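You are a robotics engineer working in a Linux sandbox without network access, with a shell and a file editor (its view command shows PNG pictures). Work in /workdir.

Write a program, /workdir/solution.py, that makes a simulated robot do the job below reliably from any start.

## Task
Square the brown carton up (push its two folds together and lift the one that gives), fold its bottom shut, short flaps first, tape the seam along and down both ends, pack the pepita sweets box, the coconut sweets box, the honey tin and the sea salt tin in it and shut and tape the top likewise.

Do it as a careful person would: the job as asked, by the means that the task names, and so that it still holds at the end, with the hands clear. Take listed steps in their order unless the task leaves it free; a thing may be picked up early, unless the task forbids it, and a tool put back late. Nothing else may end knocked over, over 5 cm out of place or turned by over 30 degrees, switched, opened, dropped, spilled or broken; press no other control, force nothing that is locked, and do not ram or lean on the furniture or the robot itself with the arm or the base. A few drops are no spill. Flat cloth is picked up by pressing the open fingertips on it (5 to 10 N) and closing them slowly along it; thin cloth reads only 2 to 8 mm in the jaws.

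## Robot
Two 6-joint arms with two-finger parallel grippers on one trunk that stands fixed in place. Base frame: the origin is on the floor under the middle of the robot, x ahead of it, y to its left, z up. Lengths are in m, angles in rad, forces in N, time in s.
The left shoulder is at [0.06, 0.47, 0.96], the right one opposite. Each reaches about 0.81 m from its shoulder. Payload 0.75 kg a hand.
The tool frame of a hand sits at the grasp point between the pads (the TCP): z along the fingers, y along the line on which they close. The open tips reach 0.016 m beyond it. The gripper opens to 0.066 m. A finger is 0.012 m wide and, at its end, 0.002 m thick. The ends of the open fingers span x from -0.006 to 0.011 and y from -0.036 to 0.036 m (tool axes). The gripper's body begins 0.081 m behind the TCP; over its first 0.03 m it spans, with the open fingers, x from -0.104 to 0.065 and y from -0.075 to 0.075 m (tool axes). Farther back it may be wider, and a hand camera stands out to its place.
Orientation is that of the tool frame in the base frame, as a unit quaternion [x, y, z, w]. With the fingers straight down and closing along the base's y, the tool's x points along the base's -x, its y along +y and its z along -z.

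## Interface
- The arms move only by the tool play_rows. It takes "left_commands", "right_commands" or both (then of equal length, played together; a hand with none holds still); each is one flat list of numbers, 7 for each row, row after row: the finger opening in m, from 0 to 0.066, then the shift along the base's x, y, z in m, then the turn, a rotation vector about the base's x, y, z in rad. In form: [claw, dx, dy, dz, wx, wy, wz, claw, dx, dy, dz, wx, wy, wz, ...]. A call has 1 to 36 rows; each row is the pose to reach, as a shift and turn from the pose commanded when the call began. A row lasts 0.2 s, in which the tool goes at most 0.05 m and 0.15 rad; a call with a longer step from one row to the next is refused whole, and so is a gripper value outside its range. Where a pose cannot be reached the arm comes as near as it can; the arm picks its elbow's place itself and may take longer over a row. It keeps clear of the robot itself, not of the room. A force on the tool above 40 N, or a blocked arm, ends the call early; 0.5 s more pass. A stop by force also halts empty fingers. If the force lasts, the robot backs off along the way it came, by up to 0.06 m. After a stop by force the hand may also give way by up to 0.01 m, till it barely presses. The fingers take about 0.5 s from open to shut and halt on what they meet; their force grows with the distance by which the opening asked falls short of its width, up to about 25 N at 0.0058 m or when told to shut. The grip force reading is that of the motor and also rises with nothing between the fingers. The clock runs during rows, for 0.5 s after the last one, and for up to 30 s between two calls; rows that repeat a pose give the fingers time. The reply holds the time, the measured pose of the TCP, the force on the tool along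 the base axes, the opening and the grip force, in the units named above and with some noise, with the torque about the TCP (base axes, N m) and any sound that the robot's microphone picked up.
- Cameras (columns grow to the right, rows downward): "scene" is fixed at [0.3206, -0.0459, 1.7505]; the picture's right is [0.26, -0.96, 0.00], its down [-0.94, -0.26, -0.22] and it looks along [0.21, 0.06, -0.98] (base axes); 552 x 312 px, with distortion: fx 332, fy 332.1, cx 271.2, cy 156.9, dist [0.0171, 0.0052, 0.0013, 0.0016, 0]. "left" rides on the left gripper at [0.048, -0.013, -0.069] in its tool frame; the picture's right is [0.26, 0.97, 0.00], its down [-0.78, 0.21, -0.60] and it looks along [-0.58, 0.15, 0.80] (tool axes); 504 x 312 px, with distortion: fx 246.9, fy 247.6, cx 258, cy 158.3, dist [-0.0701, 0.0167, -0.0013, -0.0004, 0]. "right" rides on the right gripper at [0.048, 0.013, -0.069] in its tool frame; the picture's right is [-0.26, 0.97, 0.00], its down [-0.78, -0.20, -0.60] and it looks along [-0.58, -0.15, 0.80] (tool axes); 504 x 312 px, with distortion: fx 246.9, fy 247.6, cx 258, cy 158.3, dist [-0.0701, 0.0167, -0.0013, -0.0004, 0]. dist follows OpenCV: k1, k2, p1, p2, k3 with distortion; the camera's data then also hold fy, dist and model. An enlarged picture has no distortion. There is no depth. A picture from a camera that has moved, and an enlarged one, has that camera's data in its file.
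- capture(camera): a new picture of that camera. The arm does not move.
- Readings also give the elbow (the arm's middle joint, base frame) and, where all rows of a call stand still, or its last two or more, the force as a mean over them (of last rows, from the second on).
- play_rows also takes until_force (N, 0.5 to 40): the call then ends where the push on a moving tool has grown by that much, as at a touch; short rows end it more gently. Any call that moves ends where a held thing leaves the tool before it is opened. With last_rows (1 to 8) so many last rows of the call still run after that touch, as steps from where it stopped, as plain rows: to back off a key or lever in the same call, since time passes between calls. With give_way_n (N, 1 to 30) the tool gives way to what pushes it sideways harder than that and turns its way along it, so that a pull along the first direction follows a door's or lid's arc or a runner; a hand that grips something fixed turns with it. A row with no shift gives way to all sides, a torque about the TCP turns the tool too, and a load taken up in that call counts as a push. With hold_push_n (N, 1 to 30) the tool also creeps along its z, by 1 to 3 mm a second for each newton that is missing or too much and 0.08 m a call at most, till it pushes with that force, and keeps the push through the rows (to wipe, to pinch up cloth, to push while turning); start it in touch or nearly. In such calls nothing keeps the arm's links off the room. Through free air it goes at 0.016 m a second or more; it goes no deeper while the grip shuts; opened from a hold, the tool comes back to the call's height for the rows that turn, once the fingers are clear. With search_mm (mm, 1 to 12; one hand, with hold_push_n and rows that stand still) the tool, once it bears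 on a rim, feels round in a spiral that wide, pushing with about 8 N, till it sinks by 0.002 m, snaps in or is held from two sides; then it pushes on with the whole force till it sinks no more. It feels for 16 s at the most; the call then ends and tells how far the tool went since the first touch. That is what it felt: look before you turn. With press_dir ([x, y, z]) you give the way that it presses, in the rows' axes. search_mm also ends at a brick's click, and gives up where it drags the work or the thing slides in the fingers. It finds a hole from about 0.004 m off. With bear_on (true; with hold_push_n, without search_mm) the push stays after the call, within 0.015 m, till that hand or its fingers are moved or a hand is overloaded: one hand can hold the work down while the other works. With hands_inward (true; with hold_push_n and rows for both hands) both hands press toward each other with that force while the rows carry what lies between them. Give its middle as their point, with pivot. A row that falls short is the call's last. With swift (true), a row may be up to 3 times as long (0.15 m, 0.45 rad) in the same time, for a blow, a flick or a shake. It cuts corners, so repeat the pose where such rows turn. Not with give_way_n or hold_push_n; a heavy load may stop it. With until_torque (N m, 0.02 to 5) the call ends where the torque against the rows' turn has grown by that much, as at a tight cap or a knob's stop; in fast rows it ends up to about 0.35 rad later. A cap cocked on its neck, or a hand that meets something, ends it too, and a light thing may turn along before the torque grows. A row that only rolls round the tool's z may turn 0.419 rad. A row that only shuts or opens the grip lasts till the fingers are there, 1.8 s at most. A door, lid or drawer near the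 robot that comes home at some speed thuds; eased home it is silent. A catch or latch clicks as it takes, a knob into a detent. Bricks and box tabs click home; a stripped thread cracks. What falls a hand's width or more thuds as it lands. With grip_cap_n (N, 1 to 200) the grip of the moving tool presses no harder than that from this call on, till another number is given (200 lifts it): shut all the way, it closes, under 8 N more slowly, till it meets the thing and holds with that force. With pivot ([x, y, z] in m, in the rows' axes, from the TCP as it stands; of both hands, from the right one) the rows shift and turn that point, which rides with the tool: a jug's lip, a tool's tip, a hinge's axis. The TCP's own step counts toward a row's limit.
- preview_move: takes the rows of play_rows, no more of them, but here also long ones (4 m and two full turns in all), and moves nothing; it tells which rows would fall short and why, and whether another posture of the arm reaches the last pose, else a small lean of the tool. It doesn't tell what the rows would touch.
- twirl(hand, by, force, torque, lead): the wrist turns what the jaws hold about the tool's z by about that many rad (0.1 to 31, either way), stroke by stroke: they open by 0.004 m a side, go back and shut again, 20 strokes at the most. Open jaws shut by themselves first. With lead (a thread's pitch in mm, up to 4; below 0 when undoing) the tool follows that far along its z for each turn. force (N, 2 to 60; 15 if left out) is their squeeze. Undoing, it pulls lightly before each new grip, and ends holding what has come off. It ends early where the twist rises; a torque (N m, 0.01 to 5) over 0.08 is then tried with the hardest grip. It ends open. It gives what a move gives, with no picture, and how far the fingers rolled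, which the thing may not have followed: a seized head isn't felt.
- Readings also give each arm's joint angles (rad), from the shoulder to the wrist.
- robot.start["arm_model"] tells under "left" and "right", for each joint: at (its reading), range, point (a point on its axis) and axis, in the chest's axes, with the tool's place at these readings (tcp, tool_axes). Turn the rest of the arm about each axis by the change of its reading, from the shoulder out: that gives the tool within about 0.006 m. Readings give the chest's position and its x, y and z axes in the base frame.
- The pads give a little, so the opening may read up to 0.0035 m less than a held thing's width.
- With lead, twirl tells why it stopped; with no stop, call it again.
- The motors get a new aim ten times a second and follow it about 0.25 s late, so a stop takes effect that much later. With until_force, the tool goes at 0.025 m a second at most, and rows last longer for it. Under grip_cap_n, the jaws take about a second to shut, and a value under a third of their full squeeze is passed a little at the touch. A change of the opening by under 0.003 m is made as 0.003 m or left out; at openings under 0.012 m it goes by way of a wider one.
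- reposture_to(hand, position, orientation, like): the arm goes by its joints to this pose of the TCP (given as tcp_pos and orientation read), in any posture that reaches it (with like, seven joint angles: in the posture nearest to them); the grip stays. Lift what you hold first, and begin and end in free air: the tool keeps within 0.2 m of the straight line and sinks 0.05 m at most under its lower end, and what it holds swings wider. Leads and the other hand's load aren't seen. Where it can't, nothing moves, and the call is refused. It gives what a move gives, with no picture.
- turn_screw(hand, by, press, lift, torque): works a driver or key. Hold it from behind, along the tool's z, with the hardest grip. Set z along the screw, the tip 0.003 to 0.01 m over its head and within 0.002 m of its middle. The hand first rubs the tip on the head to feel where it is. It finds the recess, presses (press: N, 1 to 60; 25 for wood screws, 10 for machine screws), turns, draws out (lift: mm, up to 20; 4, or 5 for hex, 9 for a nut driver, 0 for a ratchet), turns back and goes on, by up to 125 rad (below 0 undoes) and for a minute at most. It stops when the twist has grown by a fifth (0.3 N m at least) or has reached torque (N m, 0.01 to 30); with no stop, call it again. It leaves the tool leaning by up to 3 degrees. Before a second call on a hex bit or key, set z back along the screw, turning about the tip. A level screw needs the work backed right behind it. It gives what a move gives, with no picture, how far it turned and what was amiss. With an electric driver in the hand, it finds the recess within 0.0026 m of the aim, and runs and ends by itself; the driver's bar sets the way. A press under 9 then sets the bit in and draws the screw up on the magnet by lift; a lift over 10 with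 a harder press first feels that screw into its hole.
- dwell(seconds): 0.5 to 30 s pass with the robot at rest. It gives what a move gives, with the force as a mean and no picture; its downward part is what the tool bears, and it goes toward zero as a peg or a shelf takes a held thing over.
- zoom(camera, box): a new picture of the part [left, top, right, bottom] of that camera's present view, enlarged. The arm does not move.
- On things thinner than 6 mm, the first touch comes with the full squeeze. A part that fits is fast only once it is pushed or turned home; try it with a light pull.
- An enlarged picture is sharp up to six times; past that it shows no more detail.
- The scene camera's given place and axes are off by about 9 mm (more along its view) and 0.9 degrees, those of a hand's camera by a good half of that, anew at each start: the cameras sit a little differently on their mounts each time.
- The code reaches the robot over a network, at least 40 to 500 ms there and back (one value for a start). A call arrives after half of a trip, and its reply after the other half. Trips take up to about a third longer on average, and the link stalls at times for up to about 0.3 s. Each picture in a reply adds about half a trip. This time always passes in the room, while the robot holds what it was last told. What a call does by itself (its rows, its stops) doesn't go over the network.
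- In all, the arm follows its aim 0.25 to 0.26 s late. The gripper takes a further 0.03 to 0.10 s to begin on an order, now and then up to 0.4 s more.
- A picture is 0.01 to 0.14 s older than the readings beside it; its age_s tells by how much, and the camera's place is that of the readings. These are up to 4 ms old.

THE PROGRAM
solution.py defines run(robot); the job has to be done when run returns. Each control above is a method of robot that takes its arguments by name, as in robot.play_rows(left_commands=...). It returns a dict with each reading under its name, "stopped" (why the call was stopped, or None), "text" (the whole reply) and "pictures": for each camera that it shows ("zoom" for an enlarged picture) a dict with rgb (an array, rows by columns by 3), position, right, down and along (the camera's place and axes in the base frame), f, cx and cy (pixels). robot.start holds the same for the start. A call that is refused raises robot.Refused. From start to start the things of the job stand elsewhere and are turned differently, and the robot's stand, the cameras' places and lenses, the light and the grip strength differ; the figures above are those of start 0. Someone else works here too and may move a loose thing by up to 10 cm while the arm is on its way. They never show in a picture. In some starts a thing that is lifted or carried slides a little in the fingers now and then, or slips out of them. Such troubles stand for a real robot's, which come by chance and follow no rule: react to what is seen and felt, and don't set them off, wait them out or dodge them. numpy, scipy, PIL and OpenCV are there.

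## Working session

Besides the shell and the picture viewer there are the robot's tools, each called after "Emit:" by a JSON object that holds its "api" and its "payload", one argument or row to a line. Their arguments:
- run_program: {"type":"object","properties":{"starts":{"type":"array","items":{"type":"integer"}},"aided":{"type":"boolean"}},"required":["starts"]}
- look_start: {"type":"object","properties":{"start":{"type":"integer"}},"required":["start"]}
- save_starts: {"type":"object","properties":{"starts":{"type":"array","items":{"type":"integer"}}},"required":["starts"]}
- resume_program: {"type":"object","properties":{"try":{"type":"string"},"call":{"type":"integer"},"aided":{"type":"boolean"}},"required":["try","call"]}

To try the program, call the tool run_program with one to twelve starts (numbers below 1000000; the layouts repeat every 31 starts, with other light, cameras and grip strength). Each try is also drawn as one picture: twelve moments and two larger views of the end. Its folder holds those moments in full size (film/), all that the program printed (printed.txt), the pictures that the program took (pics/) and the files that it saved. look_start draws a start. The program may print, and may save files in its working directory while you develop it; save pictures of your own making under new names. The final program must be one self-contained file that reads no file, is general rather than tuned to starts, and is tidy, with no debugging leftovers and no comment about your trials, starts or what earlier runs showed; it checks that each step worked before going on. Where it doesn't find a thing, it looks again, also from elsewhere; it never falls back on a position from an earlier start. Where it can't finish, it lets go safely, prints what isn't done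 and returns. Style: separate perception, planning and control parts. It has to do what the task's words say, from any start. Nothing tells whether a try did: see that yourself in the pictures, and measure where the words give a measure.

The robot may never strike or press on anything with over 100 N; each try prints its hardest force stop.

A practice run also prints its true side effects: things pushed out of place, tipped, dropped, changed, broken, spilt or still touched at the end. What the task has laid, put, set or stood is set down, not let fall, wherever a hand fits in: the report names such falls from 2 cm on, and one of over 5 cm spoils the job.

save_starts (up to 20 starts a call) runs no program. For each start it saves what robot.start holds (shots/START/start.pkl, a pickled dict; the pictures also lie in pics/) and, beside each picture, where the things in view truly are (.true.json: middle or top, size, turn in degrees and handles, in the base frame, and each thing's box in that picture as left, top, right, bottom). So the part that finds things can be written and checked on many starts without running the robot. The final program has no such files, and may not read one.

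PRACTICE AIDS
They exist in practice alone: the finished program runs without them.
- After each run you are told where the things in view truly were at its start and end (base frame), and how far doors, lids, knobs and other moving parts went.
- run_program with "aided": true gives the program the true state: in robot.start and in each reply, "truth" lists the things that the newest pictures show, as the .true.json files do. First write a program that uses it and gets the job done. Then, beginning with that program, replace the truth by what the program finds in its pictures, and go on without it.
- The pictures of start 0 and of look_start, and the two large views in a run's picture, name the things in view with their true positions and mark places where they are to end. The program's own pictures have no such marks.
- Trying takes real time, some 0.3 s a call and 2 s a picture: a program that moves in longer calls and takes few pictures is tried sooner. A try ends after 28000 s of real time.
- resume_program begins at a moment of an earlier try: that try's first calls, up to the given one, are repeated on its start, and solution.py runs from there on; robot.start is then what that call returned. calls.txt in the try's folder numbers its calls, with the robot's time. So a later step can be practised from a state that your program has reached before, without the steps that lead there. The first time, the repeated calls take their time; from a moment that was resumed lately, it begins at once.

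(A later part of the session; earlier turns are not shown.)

View /tmp/a.png

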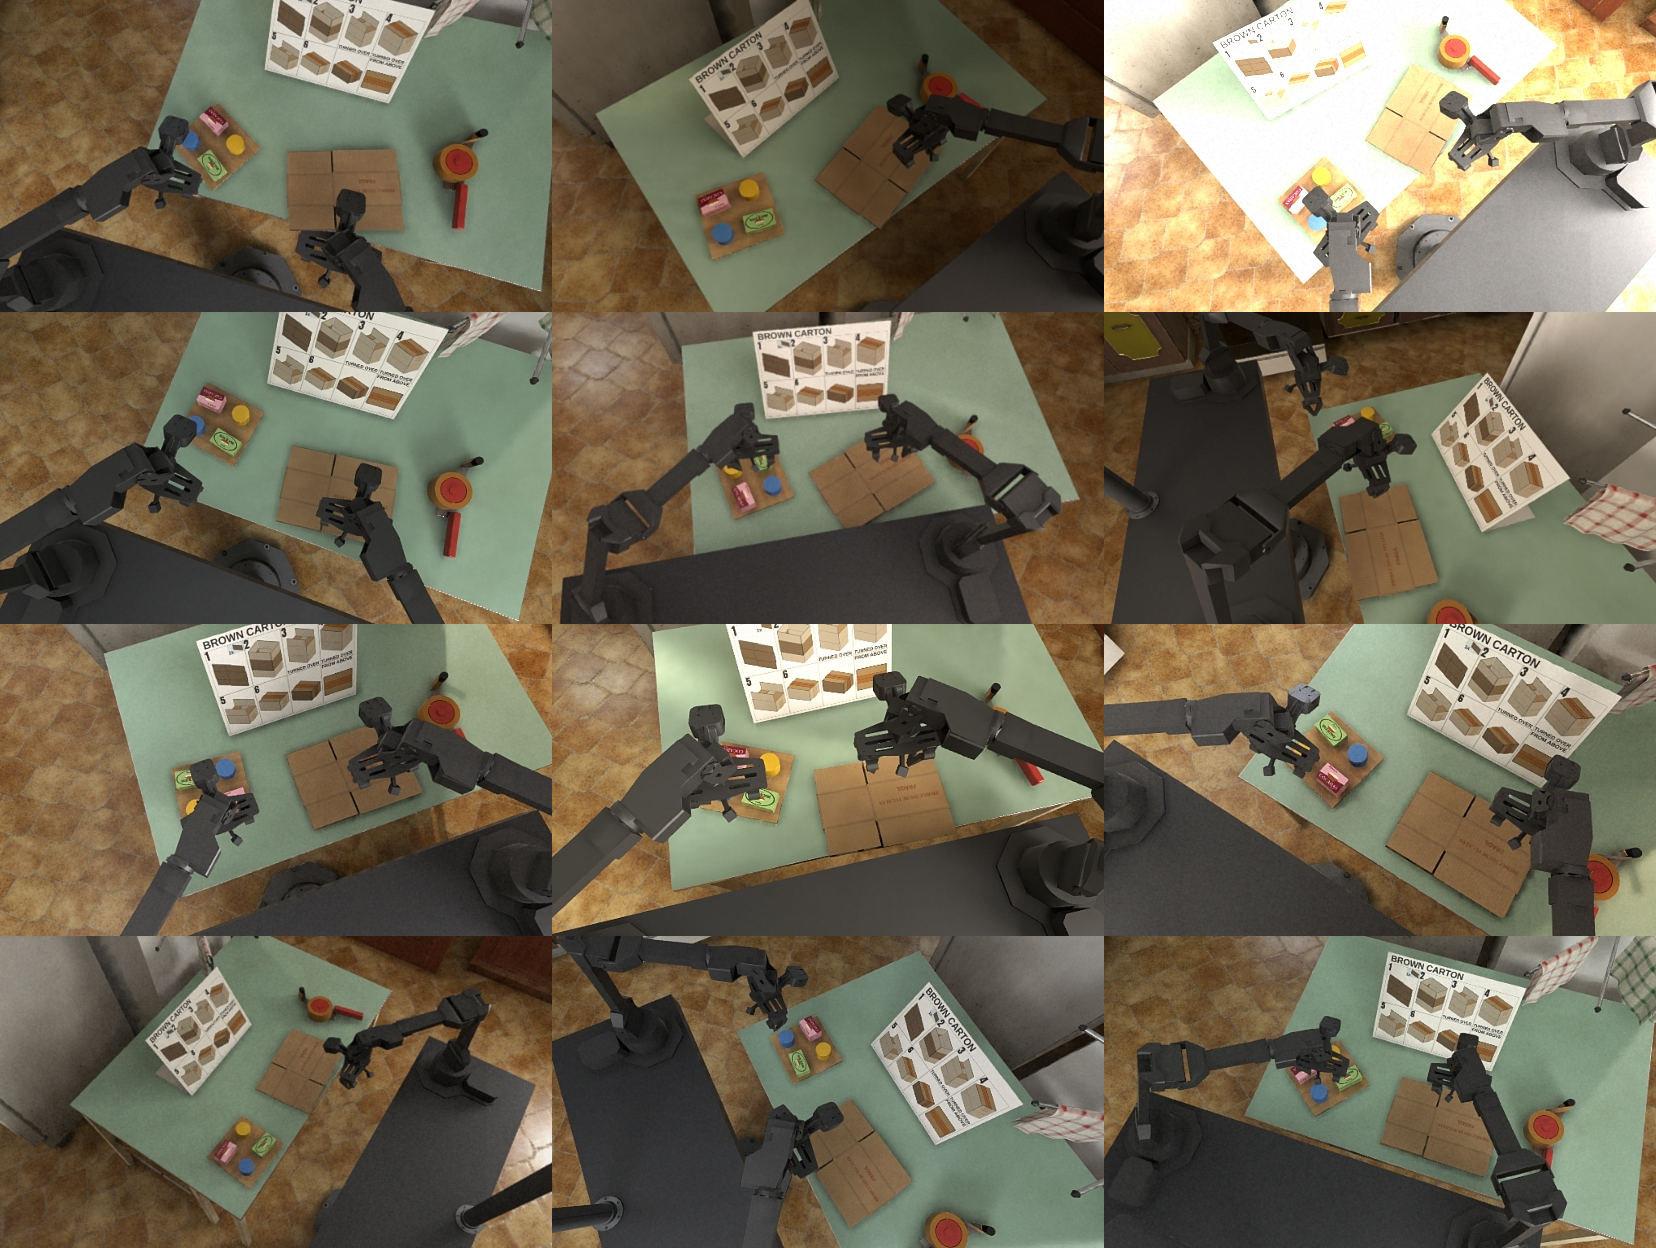

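View /tmp/b.png

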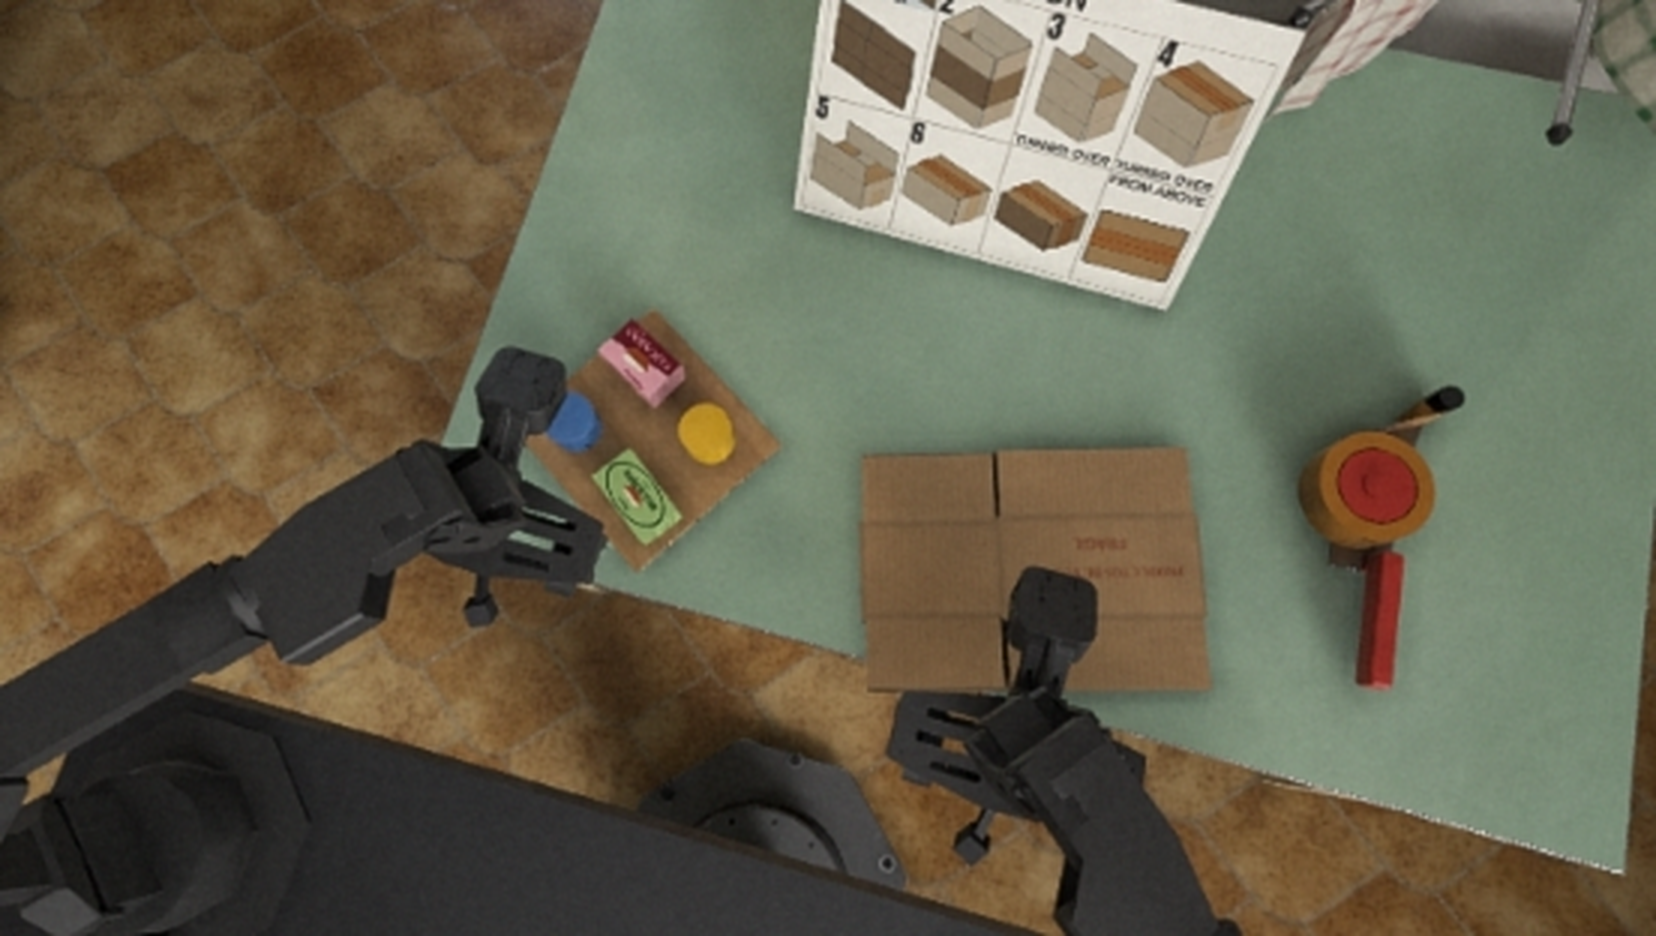

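```bash
cd /workdir; cat > solution.py <<'E'
import numpy as np, json
def run(robot):
    print([a for a in dir(robot) if not a.startswith('_')])
    for t in robot.start['truth']: print(t)
    r=robot.zoom(camera='scene', box=[190,0,350,110])
    print(r['text'])
    print({k:(v if k!='rgb' else v.shape) for k,v in r['pictures']['zoom'].items()})
    r=robot.zoom(camera='scene', box=[200,20,280,70])
    r=robot.zoom(camera='scene', box=[265,15,345,65])
    r=robot.zoom(camera='scene', box=[200,60,280,110])
    r=robot.zoom(camera='scene', box=[265,55,345,105])
    rows=[]
    for i in range(1,6): rows+=[0.066,-0.02*i,0.01*i,0.02*i,0,0,0]
    r=robot.play_rows(right_commands=rows)
    print(r['text']); print(r.keys(), r['pictures'].keys())
    r=robot.zoom(camera='scene', box=[380,90,470,200])
    r=robot.capture(camera='scene')
    print(r['text'])
    for t in r['truth']: print(t)
E
```

```text
(no output)
```

Emit:
{"api": "run_program", "payload": {
  "starts": [4],
  "aided": true
}}

```text
start 4: the program ran to its end; ended at 4 s after 8 calls; force stops 0; side effects: none; picture: runs/002_start4/film.png
truly, at the start (base frame, m): brown carton middle [0.328, -0.237, 0.732], turned -68.0 degrees; pepita sweets box middle [0.47, 0.039, 0.753], turned -172.0 degrees; brown carton inside top [0.286, -0.253, 0.803], turned -68.0 degrees; coconut sweets box middle [0.347, 0.111, 0.758], turned -164.0 degrees; honey tin middle [0.45, 0.133, 0.759], turned -168.0 degrees; sea salt tin middle [0.368, 0.017, 0.759], turned -168.0 degrees; brown carton back wall middle [0.379, -0.367, 0.741], turned to 178.0 degrees (shut 90.0, open 0.0); brown carton back bottom flap middle [0.299, -0.399, 0.741], turned to 0.0 degrees (shut 90.0, open 0.0); brown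 carton front bottom flap middle [0.247, -0.269, 0.732], turned to 0.0 degrees (shut 90.0, open 0.0); brown carton left wall middle [0.316, -0.209, 0.738], turned to 2.0 degrees (shut 90.0, open 0.0); brown carton left bottom flap middle [0.24, -0.239, 0.738], turned to 0.0 degrees (shut 90.0, open 0.0); parts board middle [0.411, 0.076, 0.734], turned -168.0 degrees; brown carton back top flap middle [0.459, -0.335, 0.741], turned to 0.0 degrees (shut 90.0, open 0.0); brown carton front top flap middle [0.408, -0.205, 0.732], turned to 0.0 degrees (shut 90.0, open 0.0); brown carton left top flap middle [0.393, -0.178, 0.738], turned to 0.0 degrees (shut 90.0, open 0.0); red tape gun middle [0.34, -0.626, 0.759], turned 1.0 degrees
truly, at the end (base frame, m): brown carton middle [0.328, -0.237, 0.732], turned -68.0 degrees; pepita sweets box middle [0.47, 0.039, 0.753], turned -172.0 degrees; brown carton inside top [0.286, -0.253, 0.803], turned -68.0 degrees; coconut sweets box middle [0.347, 0.111, 0.758], turned -164.0 degrees; honey tin middle [0.45, 0.133, 0.759], turned -168.0 degrees; sea salt tin middle [0.368, 0.017, 0.759], turned -168.0 degrees; parts board middle [0.411, 0.076, 0.734], turned -168.0 degrees; brown carton left bottom flap middle [0.24, -0.239, 0.738], turned to 0.0 degrees (shut 90.0, open 0.0); brown carton left top flap middle [0.393, -0.178, 0.738], turned to 0.0 degrees (shut 90.0, open 0.0); brown carton front bottom flap middle [0.247, -0.269, 0.732], turned to 0.0 degrees (shut 90.0, open 0.0); brown carton left wall middle [0.316, -0.209, 0.738], turned to 2.0 degrees (shut 90.0, open 0.0); brown carton front top flap middle [0.408, -0.205, 0.732], turned to 0.0 degrees (shut 90.0, open 0.0); brown carton back bottom flap middle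 [0.299, -0.399, 0.741], turned to 0.0 degrees (shut 90.0, open 0.0); brown carton back wall middle [0.379, -0.367, 0.741], turned to 178.0 degrees (shut 90.0, open 0.0); brown carton back top flap middle [0.459, -0.335, 0.741], turned to 0.0 degrees (shut 90.0, open 0.0)
truly, parts that move: brown carton back wall turns from 90 (shut) to 0 (open) degrees: 178 at the start, 178 to 178 on the way, 178 at the end; brown carton back bottom flap turns from 90 (shut) to 0 (open) degrees: 0 at the start, 0 to 0 on the way, 0 at the end; brown carton front bottom flap turns from 90 (shut) to 0 (open) degrees: 0 at the start, 0 to 0 on the way, 0 at the end; brown carton left wall turns from 90 (shut) to 0 (open) degrees: 2 at the start, 2 to 2 on the way, 2 at the end; brown carton left bottom flap turns from 90 (shut) to 0 (open) degrees: 0 at the start, 0 to 0 on the way, 0 at the end; brown carton back top flap turns from 90 (shut) to 0 (open) degrees: 0 at the start, 0 to 0 on the way, 0 at the end; brown carton front top flap turns from 90 (shut) to 0 (open) degrees: 0 at the start, 0 to 0 on the way, 0 at the end; brown carton left top flap turns from 90 (shut) to 0 (open) degrees: 0 at the start, 0 to 0 on the way, 0 at the end
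: [0.085, 0.048, 0.03], 'yaw': -172.0, 'tilt': 0, 'foot_top_z': [0.738, 0.768]}
{'name': 'brown carton inside', 'top': [0.286, -0.253, 0.803], 'size': [0.188, 0.128], 'yaw': -68.0}
{'name': 'coconut sweets box', 'centre': [0.347, 0.111, 0.758], 'size': [0.075, 0.05, 0.04], 'yaw': -164.0, 'tilt': 0, 'foot_top_z': [0.738, 0.778]}
{'name': 'honey tin', 'centre': [0.45, 0.133, 0.759], 'size': [0.054, 0.054, 0.042], 'yaw': -168.0, 'tilt': 0, 'foot_top_z': [0.738, 0.78]}
{'name': 'sea salt tin', 'centre': [0.368, 0.017, 0.759], 'size': [0.054, 0.054, 0.042], 'yaw': -168.0, 'tilt': 0, 'foot_top_z': [0.738, 0.78]}
{'name': 'parts board', 'centre': [0.411, 0.076, 0.734], 'size': [0.21, 0.2, 0.008], 'yaw': -168.0, 'tilt': 0, 'foot_top_z': [0.73, 0.738]}
{'name': 'brown carton left bottom flap', 'centre': [0.24, -0.239, 0.738], 'handles': [[0.223, -0.27, 0.739]], 'moves': 'turns', 'axis': [0.37, -0.93, 0.03], 'pivot': [0.273, -0.226, 0.738], 'now': 0.0, 'shut_open': [90.0, 0.0]}
{'name': 'brown carton left top flap', 'centre': [0.393, -0.178, 0.738], 'handles': [[0.418, -0.168, 0.738]], 'moves': 'turns', 'axis': [-0.37, 0.93, -0.03], 'pivot': [0.36, -0.192, 0.738], 'now': 0.0, 'shut_open': [90.0, 0.0]}
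{'name': 'brown carton front bottom flap', 'centre': [0.247, -0.269, 0.732], 'handles': [[0.21, -0.249, 0.732]], 'moves': 'turns', 'axis': [-0.37, 0.93, 0.0], 'pivot': [0.28, -0.255, 0.732], 'now': 0.0, 'shut_open': [90.0, 0.0]}
{'name': 'brown carton left wall', 'centre': [0.316, -0.209, 0.738], 'moves': 'turns', 'axis': [-0.93, -0.37, 0.0], 'pivot': [0.342, -0.274, 0.739], 'now': 2.0, 'shut_open': [90.0, 0.0]}
{'name': 'brown carton front top flap', 'centre': [0.408, -0.205, 0.732], 'handles': [[0.433, -0.195, 0.732]], 'moves': 'turns', 'axis': [0.37, -0.93, 0.0], 'pivot': [0.375, -0.218, 0.732], 'now': 0.0, 'shut_open': [90.0, 0.0]}
{'name': 'brown carton back bottom flap', 'centre': [0.299, -0.399, 0.741], 'handles': [[0.285, -0.439, 0.741]], 'moves': 'turns', 'axis': [0.37, -0.93, 0.0], 'pivot': [0.332, -0.386, 0.741], 'now': 0.0, 'shut_open': [90.0, 0.0]}
{'name': 'brown carton back wall', 'centre': [0.379, -0.367, 0.741], 'moves': 'turns', 'axis': [-0.93, -0.37, 0.0], 'pivot': [0.416, -0.46, 0.739], 'now': 178.0, 'shut_open': [90.0, 0.0]}
{'name': 'brown carton back top flap', 'centre': [0.459, -0.335, 0.741], 'handles': [[0.485, -0.325, 0.741]], 'moves': 'turns', 'axis': [-0.37, 0.93, 0.0], 'pivot': [0.426, -0.348, 0.741], 'now': 0.0, 'shut_open': [90.0, 0.0]}
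```

```bash
cd /workdir; ls -R runs | head -60; cat runs/002_start4/calls.txt; grep -v "^{'name'" runs/002_start4/printed.txt | head -100
```

```text
runs:
002_start4

runs/002_start4:
calls.txt
film
film.png
pics
printed.txt
solution.py

runs/002_start4/film:
00_0s.png
01_0s.png
02_0s.png
03_4s.png
04_4s.png
05_4s.png
06_4s.png
07_4s.png
08_4s.png
09_4s.png
10_4s.png
11_4s.png

runs/002_start4/pics:
000_left.json
000_left.png
000_right.json
000_right.png
000_scene.json
000_scene.png
001_zoom.json
001_zoom.png
002_zoom.json
002_zoom.png
003_zoom.json
003_zoom.png
004_zoom.json
004_zoom.png
005_zoom.json
005_zoom.png
007_zoom.json
007_zoom.png
008_scene.json
008_scene.png
1 0.1 s zoom
2 0.5 s zoom
3 0.9 s zoom
4 1.2 s zoom
5 1.6 s zoom
6 3.5 s play_rows
7 3.7 s zoom
8 4.1 s capture
['Refused', 'start']
2.86 times; it has an f, cx and cy of its own
{'position': array([-0.1166, -0.045 ,  1.9958]), 'right': array([-0.1804, -0.9836,  0.    ]), 'down': array([-0.9034,  0.1657, -0.3955]), 'along': array([ 0.389 , -0.0713, -0.9185]), 'f': 1203.6, 'cx': 279.5, 'cy': 448.6, 'age_s': 0.08, 'rgb': (315, 552, 3)}
t: 3.5
left_tcp_pos: [0.349, 0.0447, 0.9888]
left_orientation: [0.004, 1.0, 0.011, -0.008]
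left_wrist_force: [-0.8, 1.4, 0.1]
left_ft_torque: [-0.01, -0.02, -0.05]
left_grip_width: 0.066
left_grip_force: 0.1
left_joint angles: [0.974, 0.607, 0.0, 0.908, 0.002, 1.655, 0.965]
left_elbow: [0.1839, 0.2881, 1.1719]
right_tcp_pos: [0.2205, -0.265, 1.0728]
right_orientation: [-0.001, 1.0, -0.013, -0.01]
right_wrist_force: [0.2, 0.5, -0.4]
right_ft_torque: [0.01, -0.03, 0.04]
right_grip_width: 0.066
right_grip_force: 0.0
right_joint angles: [0.906, -0.304, 0.0, 1.847, 0.0, 1.632, 0.904]
right_elbow: [0.0401, -0.4959, 1.2642]
right joints allow a turn about the tool's z of: [2.094, -3.84]
chest position: [0.0, -0.0002, 0.9599]
chest axes: [[1.0, 0.0, 0.0], [0.0, 1.0, 0.0], [0.0, 0.0, 1.0]]
dict_keys(['stopped', 'text', 't', 'left_tcp_pos', 'left_orientation', 'left_wrist_force', 'left_ft_torque', 'left_grip_width', 'left_grip_force', 'left_joint angles', 'left_elbow', 'right_tcp_pos', 'right_orientation', 'right_wrist_force', 'right_ft_torque', 'right_grip_width', 'right_grip_force', 'right_joint angles', 'right_elbow', "right joints allow a turn about the tool's z of", 'chest position', 'chest axes', 'truth', 'pictures']) dict_keys([])
taken
```

View /workdir/runs/002_start4/film.png

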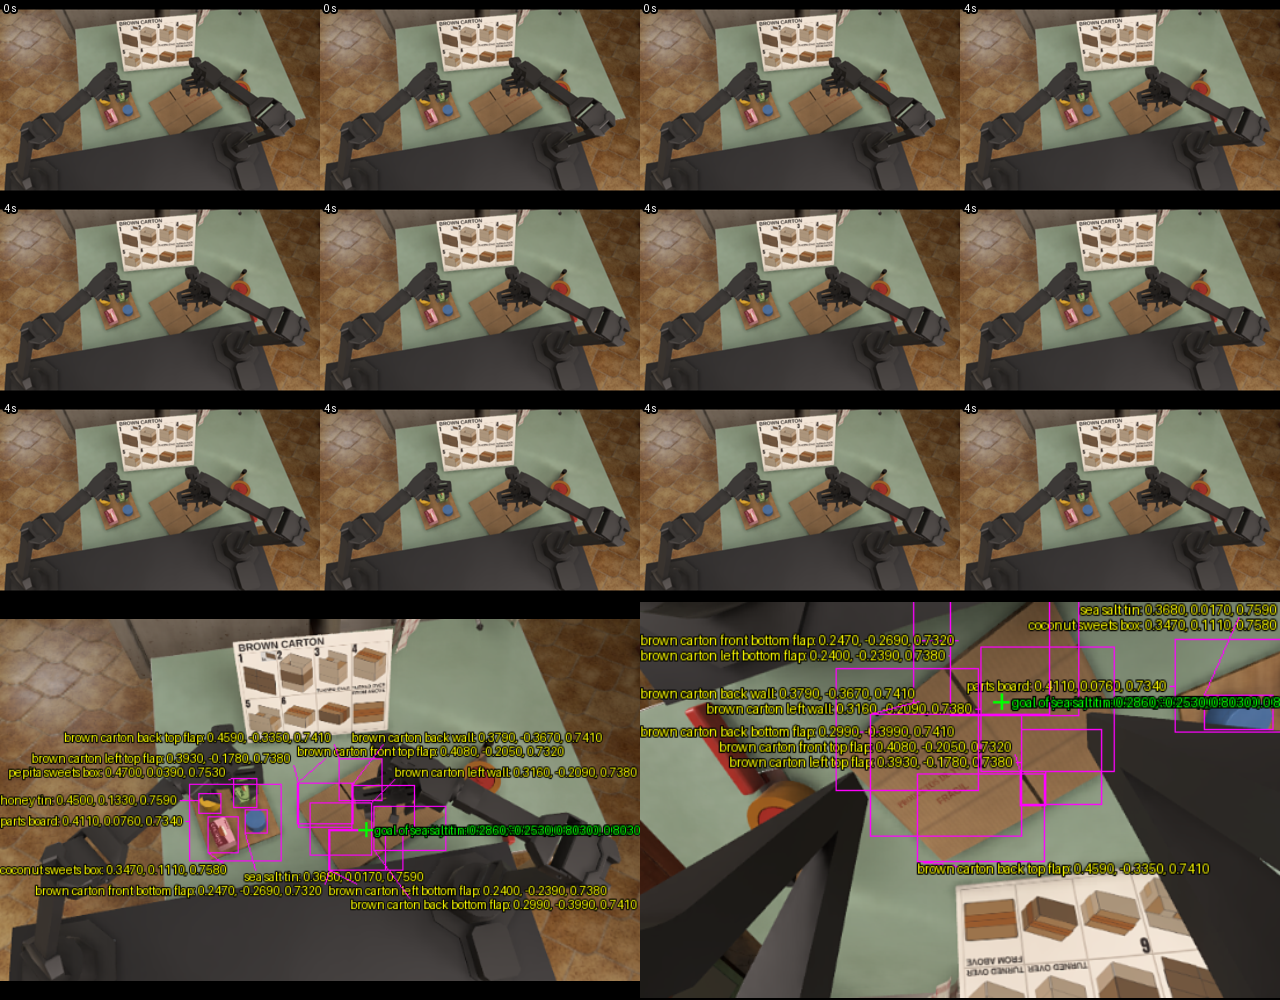

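```bash
cd /workdir; mkdir -p tools; cat > tools/mont.py <<'E'
#!/usr/bin/env python3
"""mont.py out cols scale files..."""
import sys,os
from PIL import Image, ImageDraw
out,cols,scale=sys.argv[1],int(sys.argv[2]),float(sys.argv[3])
fs=sys.argv[4:]
ims=[Image.open(f).convert('RGB') for f in fs]
ims=[m.resize((int(m.width*scale),int(m.height*scale)),Image.LANCZOS) for m in ims]
W=max(m.width for m in ims);H=max(m.height for m in ims)
rows=(len(ims)+cols-1)//cols
o=Image.new('RGB',(W*cols,H*rows))
for i,m in enumerate(ims):
    d=ImageDraw.Draw(m); n=os.path.basename(fs[i])[:-4]; d.rectangle([0,0,6*len(n)+4,11],fill='black'); d.text((2,0),n,fill='yellow')
    o.paste(m,((i%cols)*W,(i//cols)*H))
o.save(out)
E
chmod +x tools/mont.py; tools/mont.py /tmp/a.png 2 1.3 runs/002_start4/pics/00[1-7]_zoom.png
```

```text
(no output)
```

View /tmp/a.png

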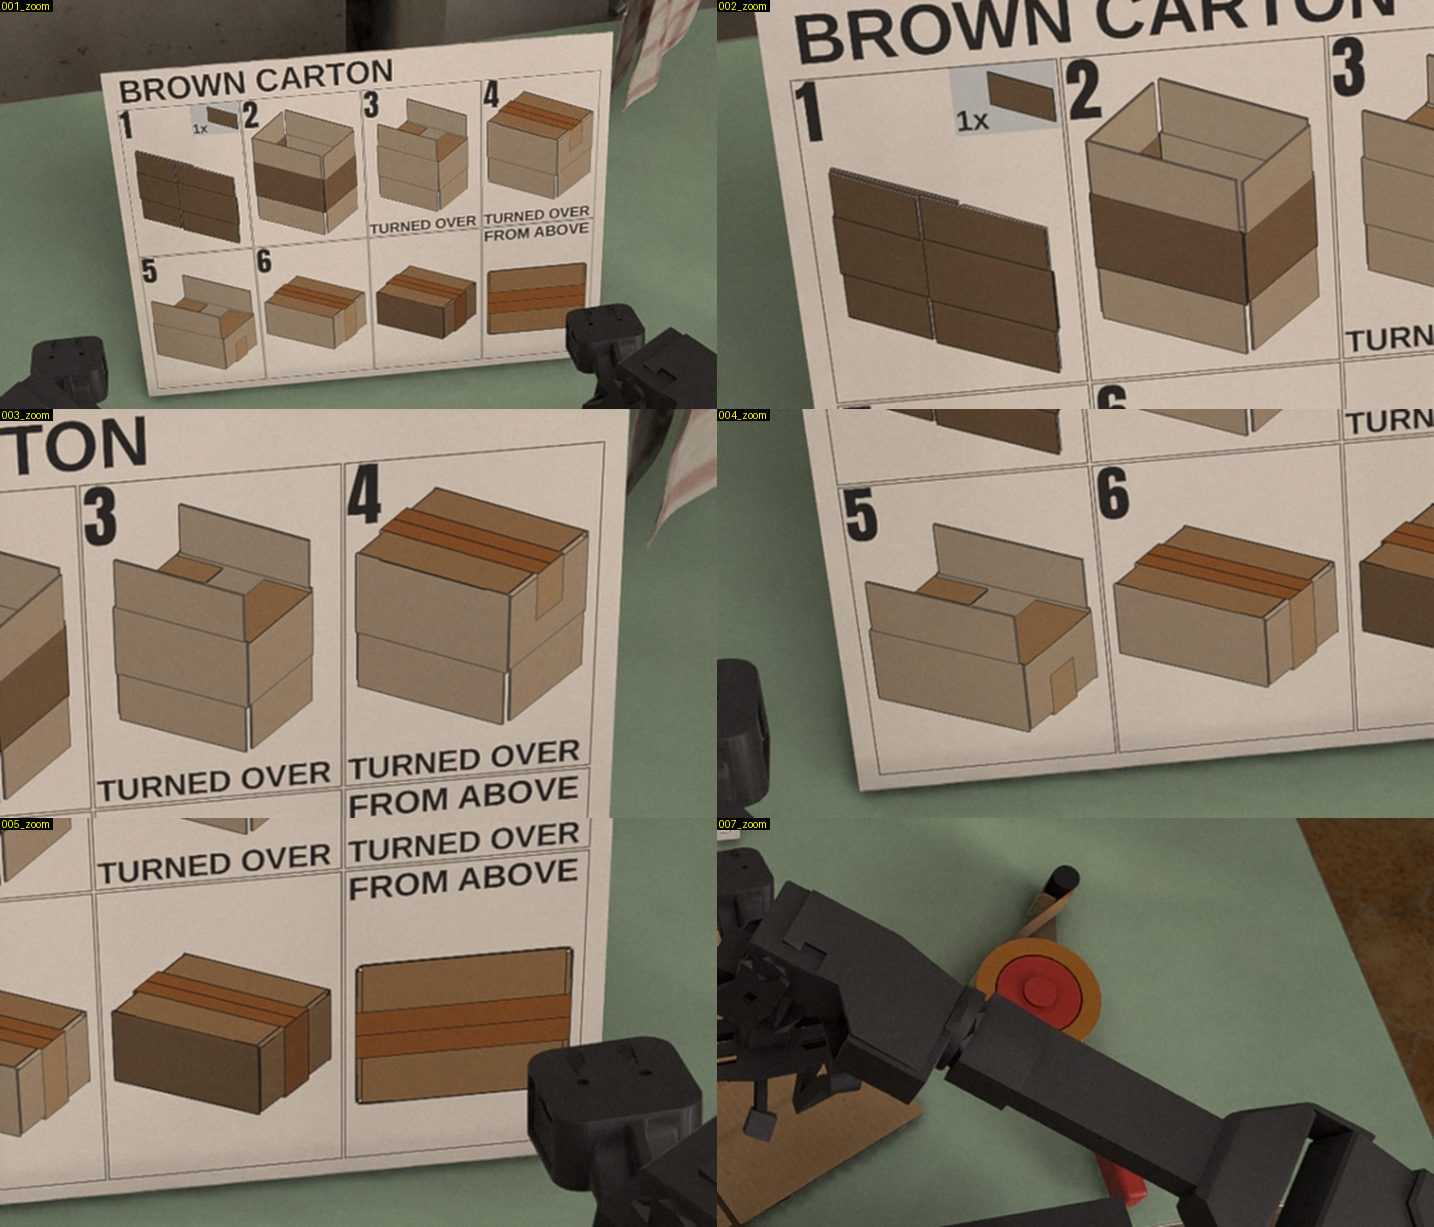

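```bash
cd /workdir; mkdir -p src exp; cat > /tmp/k.py <<'E'
import pickle, numpy as np
from scipy.spatial.transform import Rotation as Rot
np.set_printoptions(precision=4,suppress=True)
for s in (0,4,7):
  d=pickle.load(open(f'shots/{s}/start.pkl','rb'))
  print(d['chest position'], d['right_tcp_pos'],d['left_tcp_pos'])
  for side in ('left','right'):
    m=d['arm_model'][side]
    pts=np.array(m['point']); ax=np.array(m['axis']); tcp=np.array(m['tcp']); T=np.array(m['tool_axes']).T
    for i in range(7):
        if i==2: continue
        R=Rot.from_rotvec(ax[i]/np.linalg.norm(ax[i])*(-m['at'][i])).as_matrix()
        for j in range(i+1,7):
            pts[j]=pts[i]+R@(pts[j]-pts[i]); ax[j]=R@ax[j]
        tcp=pts[i]+R@(tcp-pts[i]); T=R@T
    if s==0: print(side);print(np.c_[pts,ax])
    print(tcp,T.ravel())
for s in range(20):
  d=pickle.load(open(f'shots/{s}/start.pkl','rb'))
  p=d['pictures']['scene']
  print(s,p['position'],p['along'],p['f'],p['rgb'].shape,d['pictures']['left']['f'],d['pictures']['left']['rgb'].shape,d['right_tcp_pos'],d['left_tcp_pos'],d['chest position'])
E
python3 /tmp/k.py
```

```text
[-0.0, -0.0, 0.96] [0.3156, -0.1595, 1.0276] [0.3658, 0.202, 1.0263]
left
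[[ 0.06    0.47   -0.0481  0.      0.     -1.    ]
 [ 0.06    0.47    0.      0.      1.      0.    ]
 [ 0.06    0.47    0.      0.      0.      0.    ]
 [ 0.1196  0.47    0.3     0.      1.     -0.    ]
 [ 0.1195  0.47    0.5     0.0001  0.     -1.    ]
 [ 0.1195  0.47    0.6     0.      1.      0.0001]
 [ 0.1195  0.47    0.7047  0.0002  0.0001 -1.    ]]
[0.1194 0.47   0.7998] [ 1.      0.0008 -0.001  -0.0008  1.     -0.0001  0.001   0.      1.    ]
right
[[ 0.06   -0.47   -0.048   0.      0.      1.    ]
 [ 0.06   -0.47    0.      0.      1.      0.    ]
 [ 0.06   -0.47    0.      0.      0.      0.    ]
 [ 0.1196 -0.47    0.3     0.      1.     -0.    ]
 [ 0.1196 -0.47    0.4999  0.     -0.0001  1.    ]
 [ 0.1195 -0.47    0.5999  0.0001  1.      0.0001]
 [ 0.1195 -0.47    0.7047  0.     -0.      1.    ]]
[ 0.1194 -0.47    0.7997] [ 1.     -0.0007 -0.0008  0.0007  1.     -0.      0.0007 -0.      1.    ]
[0.0, -0.0002, 0.9599] [0.3192, -0.3133, 0.9776] [0.3493, 0.0442, 0.9886]
[0.1196 0.4701 0.7998] [ 1.      0.0008 -0.0006 -0.0008  1.      0.      0.0006 -0.      1.    ]
[ 0.1194 -0.47    0.7997] [ 1.     -0.0008 -0.0009  0.0008  1.      0.      0.0008  0.      1.    ]
[-0.0, -0.0001, 0.96] [0.3198, -0.1496, 1.0383] [0.3157, 0.1606, 1.0489]
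[0.1194 0.4701 0.7997] [ 1.      0.001  -0.0008 -0.0009  1.      0.      0.0007 -0.0001  1.    ]
[ 0.1196 -0.47    0.7998] [ 1.     -0.0007 -0.0008  0.0007  1.      0.      0.0008  0.      1.    ]
0 [ 0.3206 -0.0459  1.7505] [ 0.2096  0.0575 -0.9761] 332.0 (312, 552, 3) 246.9 (312, 504, 3) [0.3156, -0.1595, 1.0276] [0.3658, 0.202, 1.0263] [-0.0, -0.0, 0.96]
1 [0.2075 0.2136 1.9002] [ 0.3235 -0.2397 -0.9154] 420.2 (312, 552, 3) 246.9 (312, 504, 3) [0.4188, -0.2337, 0.9656] [0.3327, 0.7069, 0.9846] [-0.0001, 0.0001, 0.9599]
2 [0.346  0.1695 1.7855] [ 0.1604 -0.1482 -0.9759] 315.2 (312, 552, 3) 246.9 (312, 504, 3) [0.3287, -0.1293, 1.0478] [0.364, 0.2049, 1.0168] [0.0001, -0.0, 0.9601]
3 [0.3423 0.0347 1.7146] [ 0.1545  0.055  -0.9865] 324.6 (312, 552, 3) 246.9 (312, 504, 3) [0.3957, -0.1303, 0.9635] [0.3442, 0.2375, 1.0568] [0.0, 0.0, 0.9599]
4 [-0.1166 -0.045   1.9958] [ 0.389  -0.0713 -0.9185] 420.2 (312, 552, 3) 246.9 (312, 504, 3) [0.3192, -0.3133, 0.9776] [0.3493, 0.0442, 0.9886] [0.0, -0.0002, 0.9599]
5 [ 0.3208 -0.5831  1.6141] [ 0.1752  0.526  -0.8322] 286.5 (312, 552, 3) 246.9 (312, 504, 3) [0.4314, -0.2158, 0.9606] [0.3453, 0.0732, 1.0098] [0.0001, 0.0001, 0.9599]
6 [0.2675 0.0758 1.7052] [ 0.2169 -0.0731 -0.9735] 335.6 (312, 552, 3) 246.9 (312, 504, 3) [0.3732, -0.1869, 1.0219] [0.3893, 0.1501, 0.9568] [0.0001, -0.0002, 0.9599]
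7 [0.1008 0.0488 1.6586] [ 0.3509 -0.077  -0.9332] 353.4 (312, 552, 3) 246.9 (312, 504, 3) [0.3198, -0.1496, 1.0383] [0.3157, 0.1606, 1.0489] [-0.0, -0.0001, 0.96]
8 [ 0.1834 -0.1756  1.7194] [ 0.2493  0.1537 -0.9562] 379.6 (312, 552, 3) 246.9 (312, 504, 3) [0.4438, -0.3237, 1.0022] [0.3289, 0.1287, 1.0006] [0.0001, 0.0001, 0.96]
9 [0.1629 0.5765 2.1979] [ 0.2523 -0.4085 -0.8772] 420.2 (312, 552, 3) 246.9 (312, 504, 3) [0.321, -0.1472, 1.0256] [0.4156, 0.7703, 0.9662] [-0.0001, 0.0, 0.9599]
10 [ 0.3506 -0.2033  1.7301] [ 0.1356  0.2621 -0.9555] 291.8 (312, 552, 3) 246.9 (312, 504, 3) [0.3354, -0.1107, 1.0353] [0.4331, 0.2506, 0.9937] [-0.0, 0.0001, 0.9601]
11 [-0.0673 -0.2099  2.0114] [ 0.3671  0.1196 -0.9224] 420.2 (312, 552, 3) 246.9 (312, 504, 3) [0.3866, -0.2736, 0.9927] [0.3426, 0.084, 0.965] [-0.0001, -0.0002, 0.9601]
12 [ 0.3422 -0.2086  1.6972] [ 0.1824  0.2873 -0.9403] 306.6 (312, 552, 3) 246.9 (312, 504, 3) [0.4025, -0.1037, 0.9571] [0.4217, 0.2961, 0.9767] [-0.0, -0.0002, 0.9599]
13 [ 0.2791 -0.3779  1.6715] [ 0.1703  0.3624 -0.9163] 282.9 (312, 552, 3) 246.9 (312, 504, 3) [0.2683, -0.1068, 1.0617] [0.3395, 0.0958, 1.0273] [0.0, 0.0001, 0.9601]
14 [0.2811 0.1413 1.925 ] [ 0.2308 -0.1507 -0.9613] 372.4 (312, 552, 3) 246.9 (312, 504, 3) [0.3712, -0.1906, 1.0037] [0.3303, 0.7113, 1.0252] [0.0003, 0.0002, 0.9599]
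15 [ 0.1811 -0.1018  1.7184] [ 0.2125  0.0503 -0.9759] 391.7 (312, 552, 3) 246.9 (312, 504, 3) [0.4263, -0.2832, 1.006] [0.3487, 0.053, 0.9561] [-0.0001, 0.0002, 0.9599]
16 [0.3346 0.0298 1.7664] [ 0.1971 -0.0437 -0.9794] 381.9 (312, 552, 3) 246.9 (312, 504, 3) [0.3869, -0.1531, 0.9721] [0.2675, 0.1124, 1.061] [-0.0002, 0.0002, 0.9599]
17 [ 0.35   -0.2915  1.691 ] [ 0.174   0.2998 -0.938 ] 332.0 (312, 552, 3) 246.9 (312, 504, 3) [0.327, -0.1323, 0.993] [0.3644, 0.2043, 0.972] [-0.0001, 0.0, 0.96]
18 [ 0.1131 -0.046   1.7015] [ 0.249  -0.0971 -0.9636] 287.1 (312, 552, 3) 246.9 (312, 504, 3) [0.3456, -0.2352, 1.0614] [0.3495, 0.0452, 1.0024] [0.0001, 0.0001, 0.96]
19 [ 0.2528 -0.1636  1.7537] [ 0.1464  0.1198 -0.9819] 370.2 (312, 552, 3) 246.9 (312, 504, 3) [0.4424, -0.3907, 1.0446] [0.3482, 0.0573, 1.0101] [0.0001, -0.0001, 0.9599]
```

```bash
cd /workdir; cat > src/base.py <<'E'
import math
import pickle
import numpy as np
import cv2
from scipy.spatial.transform import Rotation as Rot
np.set_printoptions(precision=4, suppress=True, linewidth=200)

OPEN = 0.066
SIDES = ('left', 'right')
SIGN = {'left': -1.0, 'right': 1.0}
SHOULDER = {'left': np.array([0.06, 0.47, 0.96]), 'right': np.array([0.06, -0.47, 0.96])}
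Q_LO = np.array([-3.054, -1.815, 0.035, -3.054, -1.833, -3.054])
Q_HI = np.array([3.054, 1.222, 3.107, 3.054, 2.199, 3.054])
X, Y, Z = np.eye(3)


def vec(*a):
    return np.array(a, float)


def unit(v):
    return np.asarray(v, float) / np.linalg.norm(v)


def rotv(w):
    return Rot.from_rotvec(w).as_matrix()


def logr(R):
    return Rot.from_matrix(R).as_rotvec()


def rx(a):
    c, s = math.cos(a), math.sin(a)
    return np.array([[1, 0, 0], [0, c, -s], [0, s, c]])


def ry(a):
    c, s = math.cos(a), math.sin(a)
    return np.array([[c, 0, s], [0, 1, 0], [-s, 0, c]])


def rz(a):
    c, s = math.cos(a), math.sin(a)
    return np.array([[c, -s, 0], [s, c, 0], [0, 0, 1]])


def tool(z, x=None, y=None):
    z = unit(z)
    if x is not None:
        y = unit(np.cross(z, x))
    else:
        y = unit(y - z * (z @ y))
    return np.column_stack([np.cross(y, z), y, z])


DOWN = tool(-Z, x=-X)


def fk(side, q):
    s = SIGN[side]
    R = rz(s * q[0]) @ ry(q[1])
    elbow = SHOULDER[side] + R @ vec(0.0595, 0, 0.3)
    R = R @ ry(q[2])
    wrist = elbow + R[:, 2] * 0.3
    R = R @ rz(s * q[3]) @ ry(q[4]) @ rz(s * q[5])
    return wrist + R[:, 2] * 0.1998, R, elbow, wrist


def ik(side, p, R):
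    s = SIGN[side]
    w = p - R[:, 2] * 0.1998 - SHOULDER[side]
    yaw = math.atan2(w[1], w[0])
    r, d = math.hypot(w[0], w[1]), np.linalg.norm(w)
    a, off = math.hypot(0.0595, 0.3), math.atan2(0.0595, 0.3)
    c = (d * d - a * a - 0.09) / (0.6 * a)
    if abs(c) > 1:
        return []
    bend = math.acos(c)
    q1 = math.atan2(r, w[2]) - math.atan2(0.3 * math.sin(bend), a + 0.3 * c) - off
    q2 = bend + off
    M = (rz(yaw) @ ry(q1 + q2)).T @ R
    out = []
    for k in (1, -1):
        q4 = k * math.acos(np.clip(M[2, 2], -1, 1))
        q3 = math.atan2(k * M[1, 2], k * M[0, 2])
        q5 = math.atan2(k * M[2, 1], -k * M[2, 0])
        out.append(vec(s * yaw, q1, q2, s * q3, q4, s * q5))
    return out


class Arm:
    def __init__(self, side):
        self.side = side

    def read(self, r):
        s = self.side
        self.p = np.array(r[s + '_tcp_pos'])
        self.R = Rot.from_quat(r[s + '_orientation']).as_matrix()
        self.f = np.array(r[s + '_wrist_force'])
        self.tq = np.array(r[s + '_ft_torque'])
        self.w = r[s + '_grip_width']
        self.gf = r[s + '_grip_force']
        self.q = np.delete(np.array(r[s + '_joint angles']), 2)

    def sync(self):
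        self.cp, self.cR = self.p.copy(), self.R.copy()


class Rig:
    def __init__(self, robot):
        self.robot = robot
        self.log = []
        self.arm = {s: Arm(s) for s in SIDES}
        self.L, self.R = self.arm['left'], self.arm['right']
        self.truth = {}
        self.n = 0
        self.take('start', {}, robot.start)
        if 'left_tcp_pos' not in robot.start:
            self.call('dwell', seconds=0.5)
        for a in self.arm.values():
            a.sync()
            a.claw = min(OPEN, a.w) if a.gf < 2 else 0.0

    def take(self, name, kw, r):
        if 'left_tcp_pos' in r:
            for a in self.arm.values():
                a.read(r)
        for t in r.get('truth', []):
            self.truth[t['name'].replace('brown carton ', '')] = t
        e = {k: v for k, v in r.items() if k != 'pictures'}
        e['cams'] = {c: {k: v for k, v in p.items() if k != 'rgb'} for c, p in r['pictures'].items()}
        e['name'], e['kw'], e['n'] = name, kw, self.n
        self.log.append(e)
        self.last = r

    def call(self, name, **kw):
        r = getattr(self.robot, name)(**kw)
        self.n += 1
        self.take(name, kw, r)
        return r

    def save(self):
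        pickle.dump(self.log, open('log.pkl', 'wb'))

    def play(self, paths, **kw):
        n = max(len(p) for p in paths.values())
        paths = {s: list(p) + [p[-1]] * (n - len(p)) for s, p in paths.items()}
        for i in range(0, n, 36):
            args = {}
            for s, path in paths.items():
                a = self.arm[s]
                rows = []
                for claw, p, R in path[i:i + 36]:
                    rows += [float(claw)] + list(map(float, p - a.cp)) + list(map(float, logr(R @ a.cR.T)))
                args[s + '_commands'] = rows
            r = self.call('play_rows', **args, **kw)
            for s, path in paths.items():
                a = self.arm[s]
                a.claw, a.cp, a.cR = path[i:i + 36][-1]
                self.log[-1][s + '_cmd'] = (a.claw, a.cp, a.cR)
                if r['stopped']:
                    a.sync()
            if r['stopped']:
                print(self.n, 'STOP', r['stopped'])
                return False
        return True

    def line(self, side, *goals, step=0.04, turn=0.13, hold=0, n=None):
        a = self.arm[side]
        c0, p0, R0 = a.claw, a.cp, a.cR
        out = []
        for g in goals:
            p1, R1, c1 = (list(g) + [None, None])[:3]
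            p1 = p0 if p1 is None else np.array(p1, float)
            R1 = R0 if R1 is None else R1
            c1 = c0 if c1 is None else c1
            w = logr(R1 @ R0.T)
            k = n or max(1, math.ceil(np.linalg.norm(p1 - p0) / step), math.ceil(np.linalg.norm(w) / turn))
            out += [(c1, p0 + (p1 - p0) * i / k, rotv(w * i / k) @ R0) for i in range(1, k + 1)]
            c0, p0, R0 = c1, p1, R1
        return out + [out[-1]] * hold

    def go(self, side, p=None, R=None, claw=None, step=0.04, turn=0.13, hold=0, **kw):
        return self.play({side: self.line(side, (p, R, claw), step=step, turn=turn, hold=hold)}, **kw)

    def both(self, left, right, step=0.04, turn=0.13, hold=0, **kw):
        n = max(len(self.line(s, g, step=step, turn=turn)) for s, g in zip(SIDES, (left, right)))
        return self.play({s: self.line(s, g, n=n, hold=hold) for s, g in zip(SIDES, (left, right))}, **kw)

    def snap(self, cam):
        return self.call('capture', camera=cam)['pictures'][cam]

    def zoom(self, cam, box):
        return self.call('zoom', camera=cam, box=[int(round(b)) for b in box])['pictures']['zoom']

    def show(self, tag='', sides=SIDES):
        for s in sides:
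            a = self.arm[s]
            print(self.n, tag, s[0], 'p', a.p, 'err mm', np.round((a.p - a.cp) * 1000, 1), 'deg', np.round(np.degrees(logr(a.R @ a.cR.T)), 1), 'F', a.f, 'w', a.w, a.gf, 'q', np.round(a.q, 2))


def project(pic, P):
    P = np.atleast_2d(P) - pic['position']
    x, y, z = P @ pic['right'], P @ pic['down'], P @ pic['along']
    x, y = x / z, y / z
    if pic.get('dist') is not None:
        k1, k2, p1, p2, k3 = pic['dist']
        r2 = x * x + y * y
        g = 1 + k1 * r2 + k2 * r2 ** 2 + k3 * r2 ** 3
        x, y = x * g + 2 * p1 * x * y + p2 * (r2 + 2 * x * x), y * g + p1 * (r2 + 2 * y * y) + 2 * p2 * x * y
    return np.column_stack([pic['f'] * x + pic['cx'], pic.get('fy', pic['f']) * y + pic['cy']])


def zoom_at(rig, scene, P, width):
    u, v = project(scene, P)[0]
    w = max(92, width * scene['f'] / ((P - scene['position']) @ scene['along'])) / 2
    h = w * 312 / 552
    u, v = np.clip(u, w, 552 - w), np.clip(v, h, 312 - h)
    return rig.zoom('scene', [u - w, v - h, u + w, v + h])


CAM_P = {'left': vec(0.048, -0.013, -0.069), 'right': vec(0.048, 0.013, -0.069)}
CAM_A = {'left': unit([-0.58, 0.15, 0.80]), 'right': unit([-0.58, -0.15, 0.80])}


def run(robot):
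    rig = Rig(robot)
    try:
        main(rig)
    finally:
        rig.save()
E
cat > tools/mk <<'E'
#!/bin/bash
# mk exp-file [more libs]: solution.py = base + libs + experiment
cd /workdir; e=$1; shift; cat src/base.py "$@" $e > solution.py; python3 -m py_compile solution.py
E
chmod +x tools/mk
cat > exp/e1.py <<'E'

def main(rig):
    sc = rig.robot.start['pictures']['scene']
    g = np.array(rig.truth['red tape gun']['centre'])
    zoom_at(rig, sc, g, 0.6)
    zoom_at(rig, sc, g + vec(0.1, 0, 0), 0.2)
    def view(target, R, dist, zoomed=True):
        p = target - R @ CAM_A['right'] * dist - R @ CAM_P['right']
        print(p, ik('right', p, R))
        rig.go('right', p, R, hold=2)
        rig.show('', ['right'])
        pic = rig.snap('right')
        u, v = project(pic, g + vec(0.11, 0, 0))[0]
        u, v = np.clip(u, 70, 434), np.clip(v, 45, 267)
        rig.zoom('right', [u - 70, v - 44, u + 70, v + 44])
    nose = g + vec(0.1, 0, 0)
    view(g + vec(0.05, 0, 0), tool(vec(0.58, 0, -0.8), x=X), 0.27)
    view(nose, tool(vec(0.58, 0, -0.8), x=X), 0.2)
    view(nose, tool(vec(0.3, 0.9, -0.35), x=Z), 0.24)
    view(nose, tool(vec(0.58, 0, -0.8), x=X), 0.3)
    view(nose, tool(vec(0.3, -0.9, -0.35), x=Z), 0.24)
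E
tools/mk exp/e1.py
python3 - <<'E'
exec(open('/workdir/src/base.py').read())
print(ik('right',vec(.5,-.46,.9),tool(vec(0.58, 0, -0.8), x=X)))
print(ik('right',vec(.5,-.46,.9),DOWN))
print(fk('right',vec(0.883, 0.162, 1.471, 0.0, 1.529, 0.878)))
E
```

```text
[array([ 0.031 ,  0.1061,  2.1517, -0.0715,  0.2574, -3.0474]), array([ 0.031 ,  0.1061,  2.1517,  3.0701, -0.2574,  0.0942])]
[array([0.0227, 0.3715, 1.604 , 0.    , 1.1661, 0.0227]), array([ 0.0227,  0.3715,  1.604 , -3.1416, -1.1661, -3.1189])]
(array([ 0.3155, -0.159 ,  1.0281]), array([[-0.9999, -0.0051, -0.013 ],
       [-0.0049,  0.9999, -0.0158],
       [ 0.013 , -0.0157, -0.9998]]), array([ 0.128 , -0.3872,  1.2465]), array([ 0.3181, -0.1559,  1.2278]))
```

```bash
cd /workdir; cat > exp/e1.py <<'E'

def main(rig):
    sc = rig.robot.start['pictures']['scene']
    g = np.array(rig.truth['red tape gun']['centre'])
    zoom_at(rig, sc, g, 0.6)
    zoom_at(rig, sc, g + vec(0.1, 0, 0), 0.2)
    def view(target, R, dist, zoomed=True):
        p = target - R @ CAM_A['right'] * dist - R @ CAM_P['right']
        rig.go('right', p, R, hold=2)
        rig.show('', ['right'])
        pic = rig.snap('right')
        u, v = project(pic, g + vec(0.11, 0, 0))[0]
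        u, v = np.clip(u, 90, 414), np.clip(v, 56, 256)
        rig.zoom('right', [u - 90, v - 56, u + 90, v + 56])
    nose = g + vec(0.1, 0, 0)
    view(g + vec(0.05, 0, 0), tool(vec(-0.58, 0, -0.8), x=-X), 0.27)
    view(nose + vec(0.03,0,0), tool(vec(-0.58, 0, -0.8), x=-X), 0.18)
    view(nose + vec(0,0.03,0), tool(vec(0.0, 0.5, -0.85), x=-Y), 0.22)
    view(nose, tool(vec(-0.3, 0, -0.8), x=-X), 0.3)
    view(nose - vec(0,0.03,0), tool(vec(0.0, -0.5, -0.85), x=Y), 0.22)
E
tools/mk exp/e1.py
```

```text
(no output)
```

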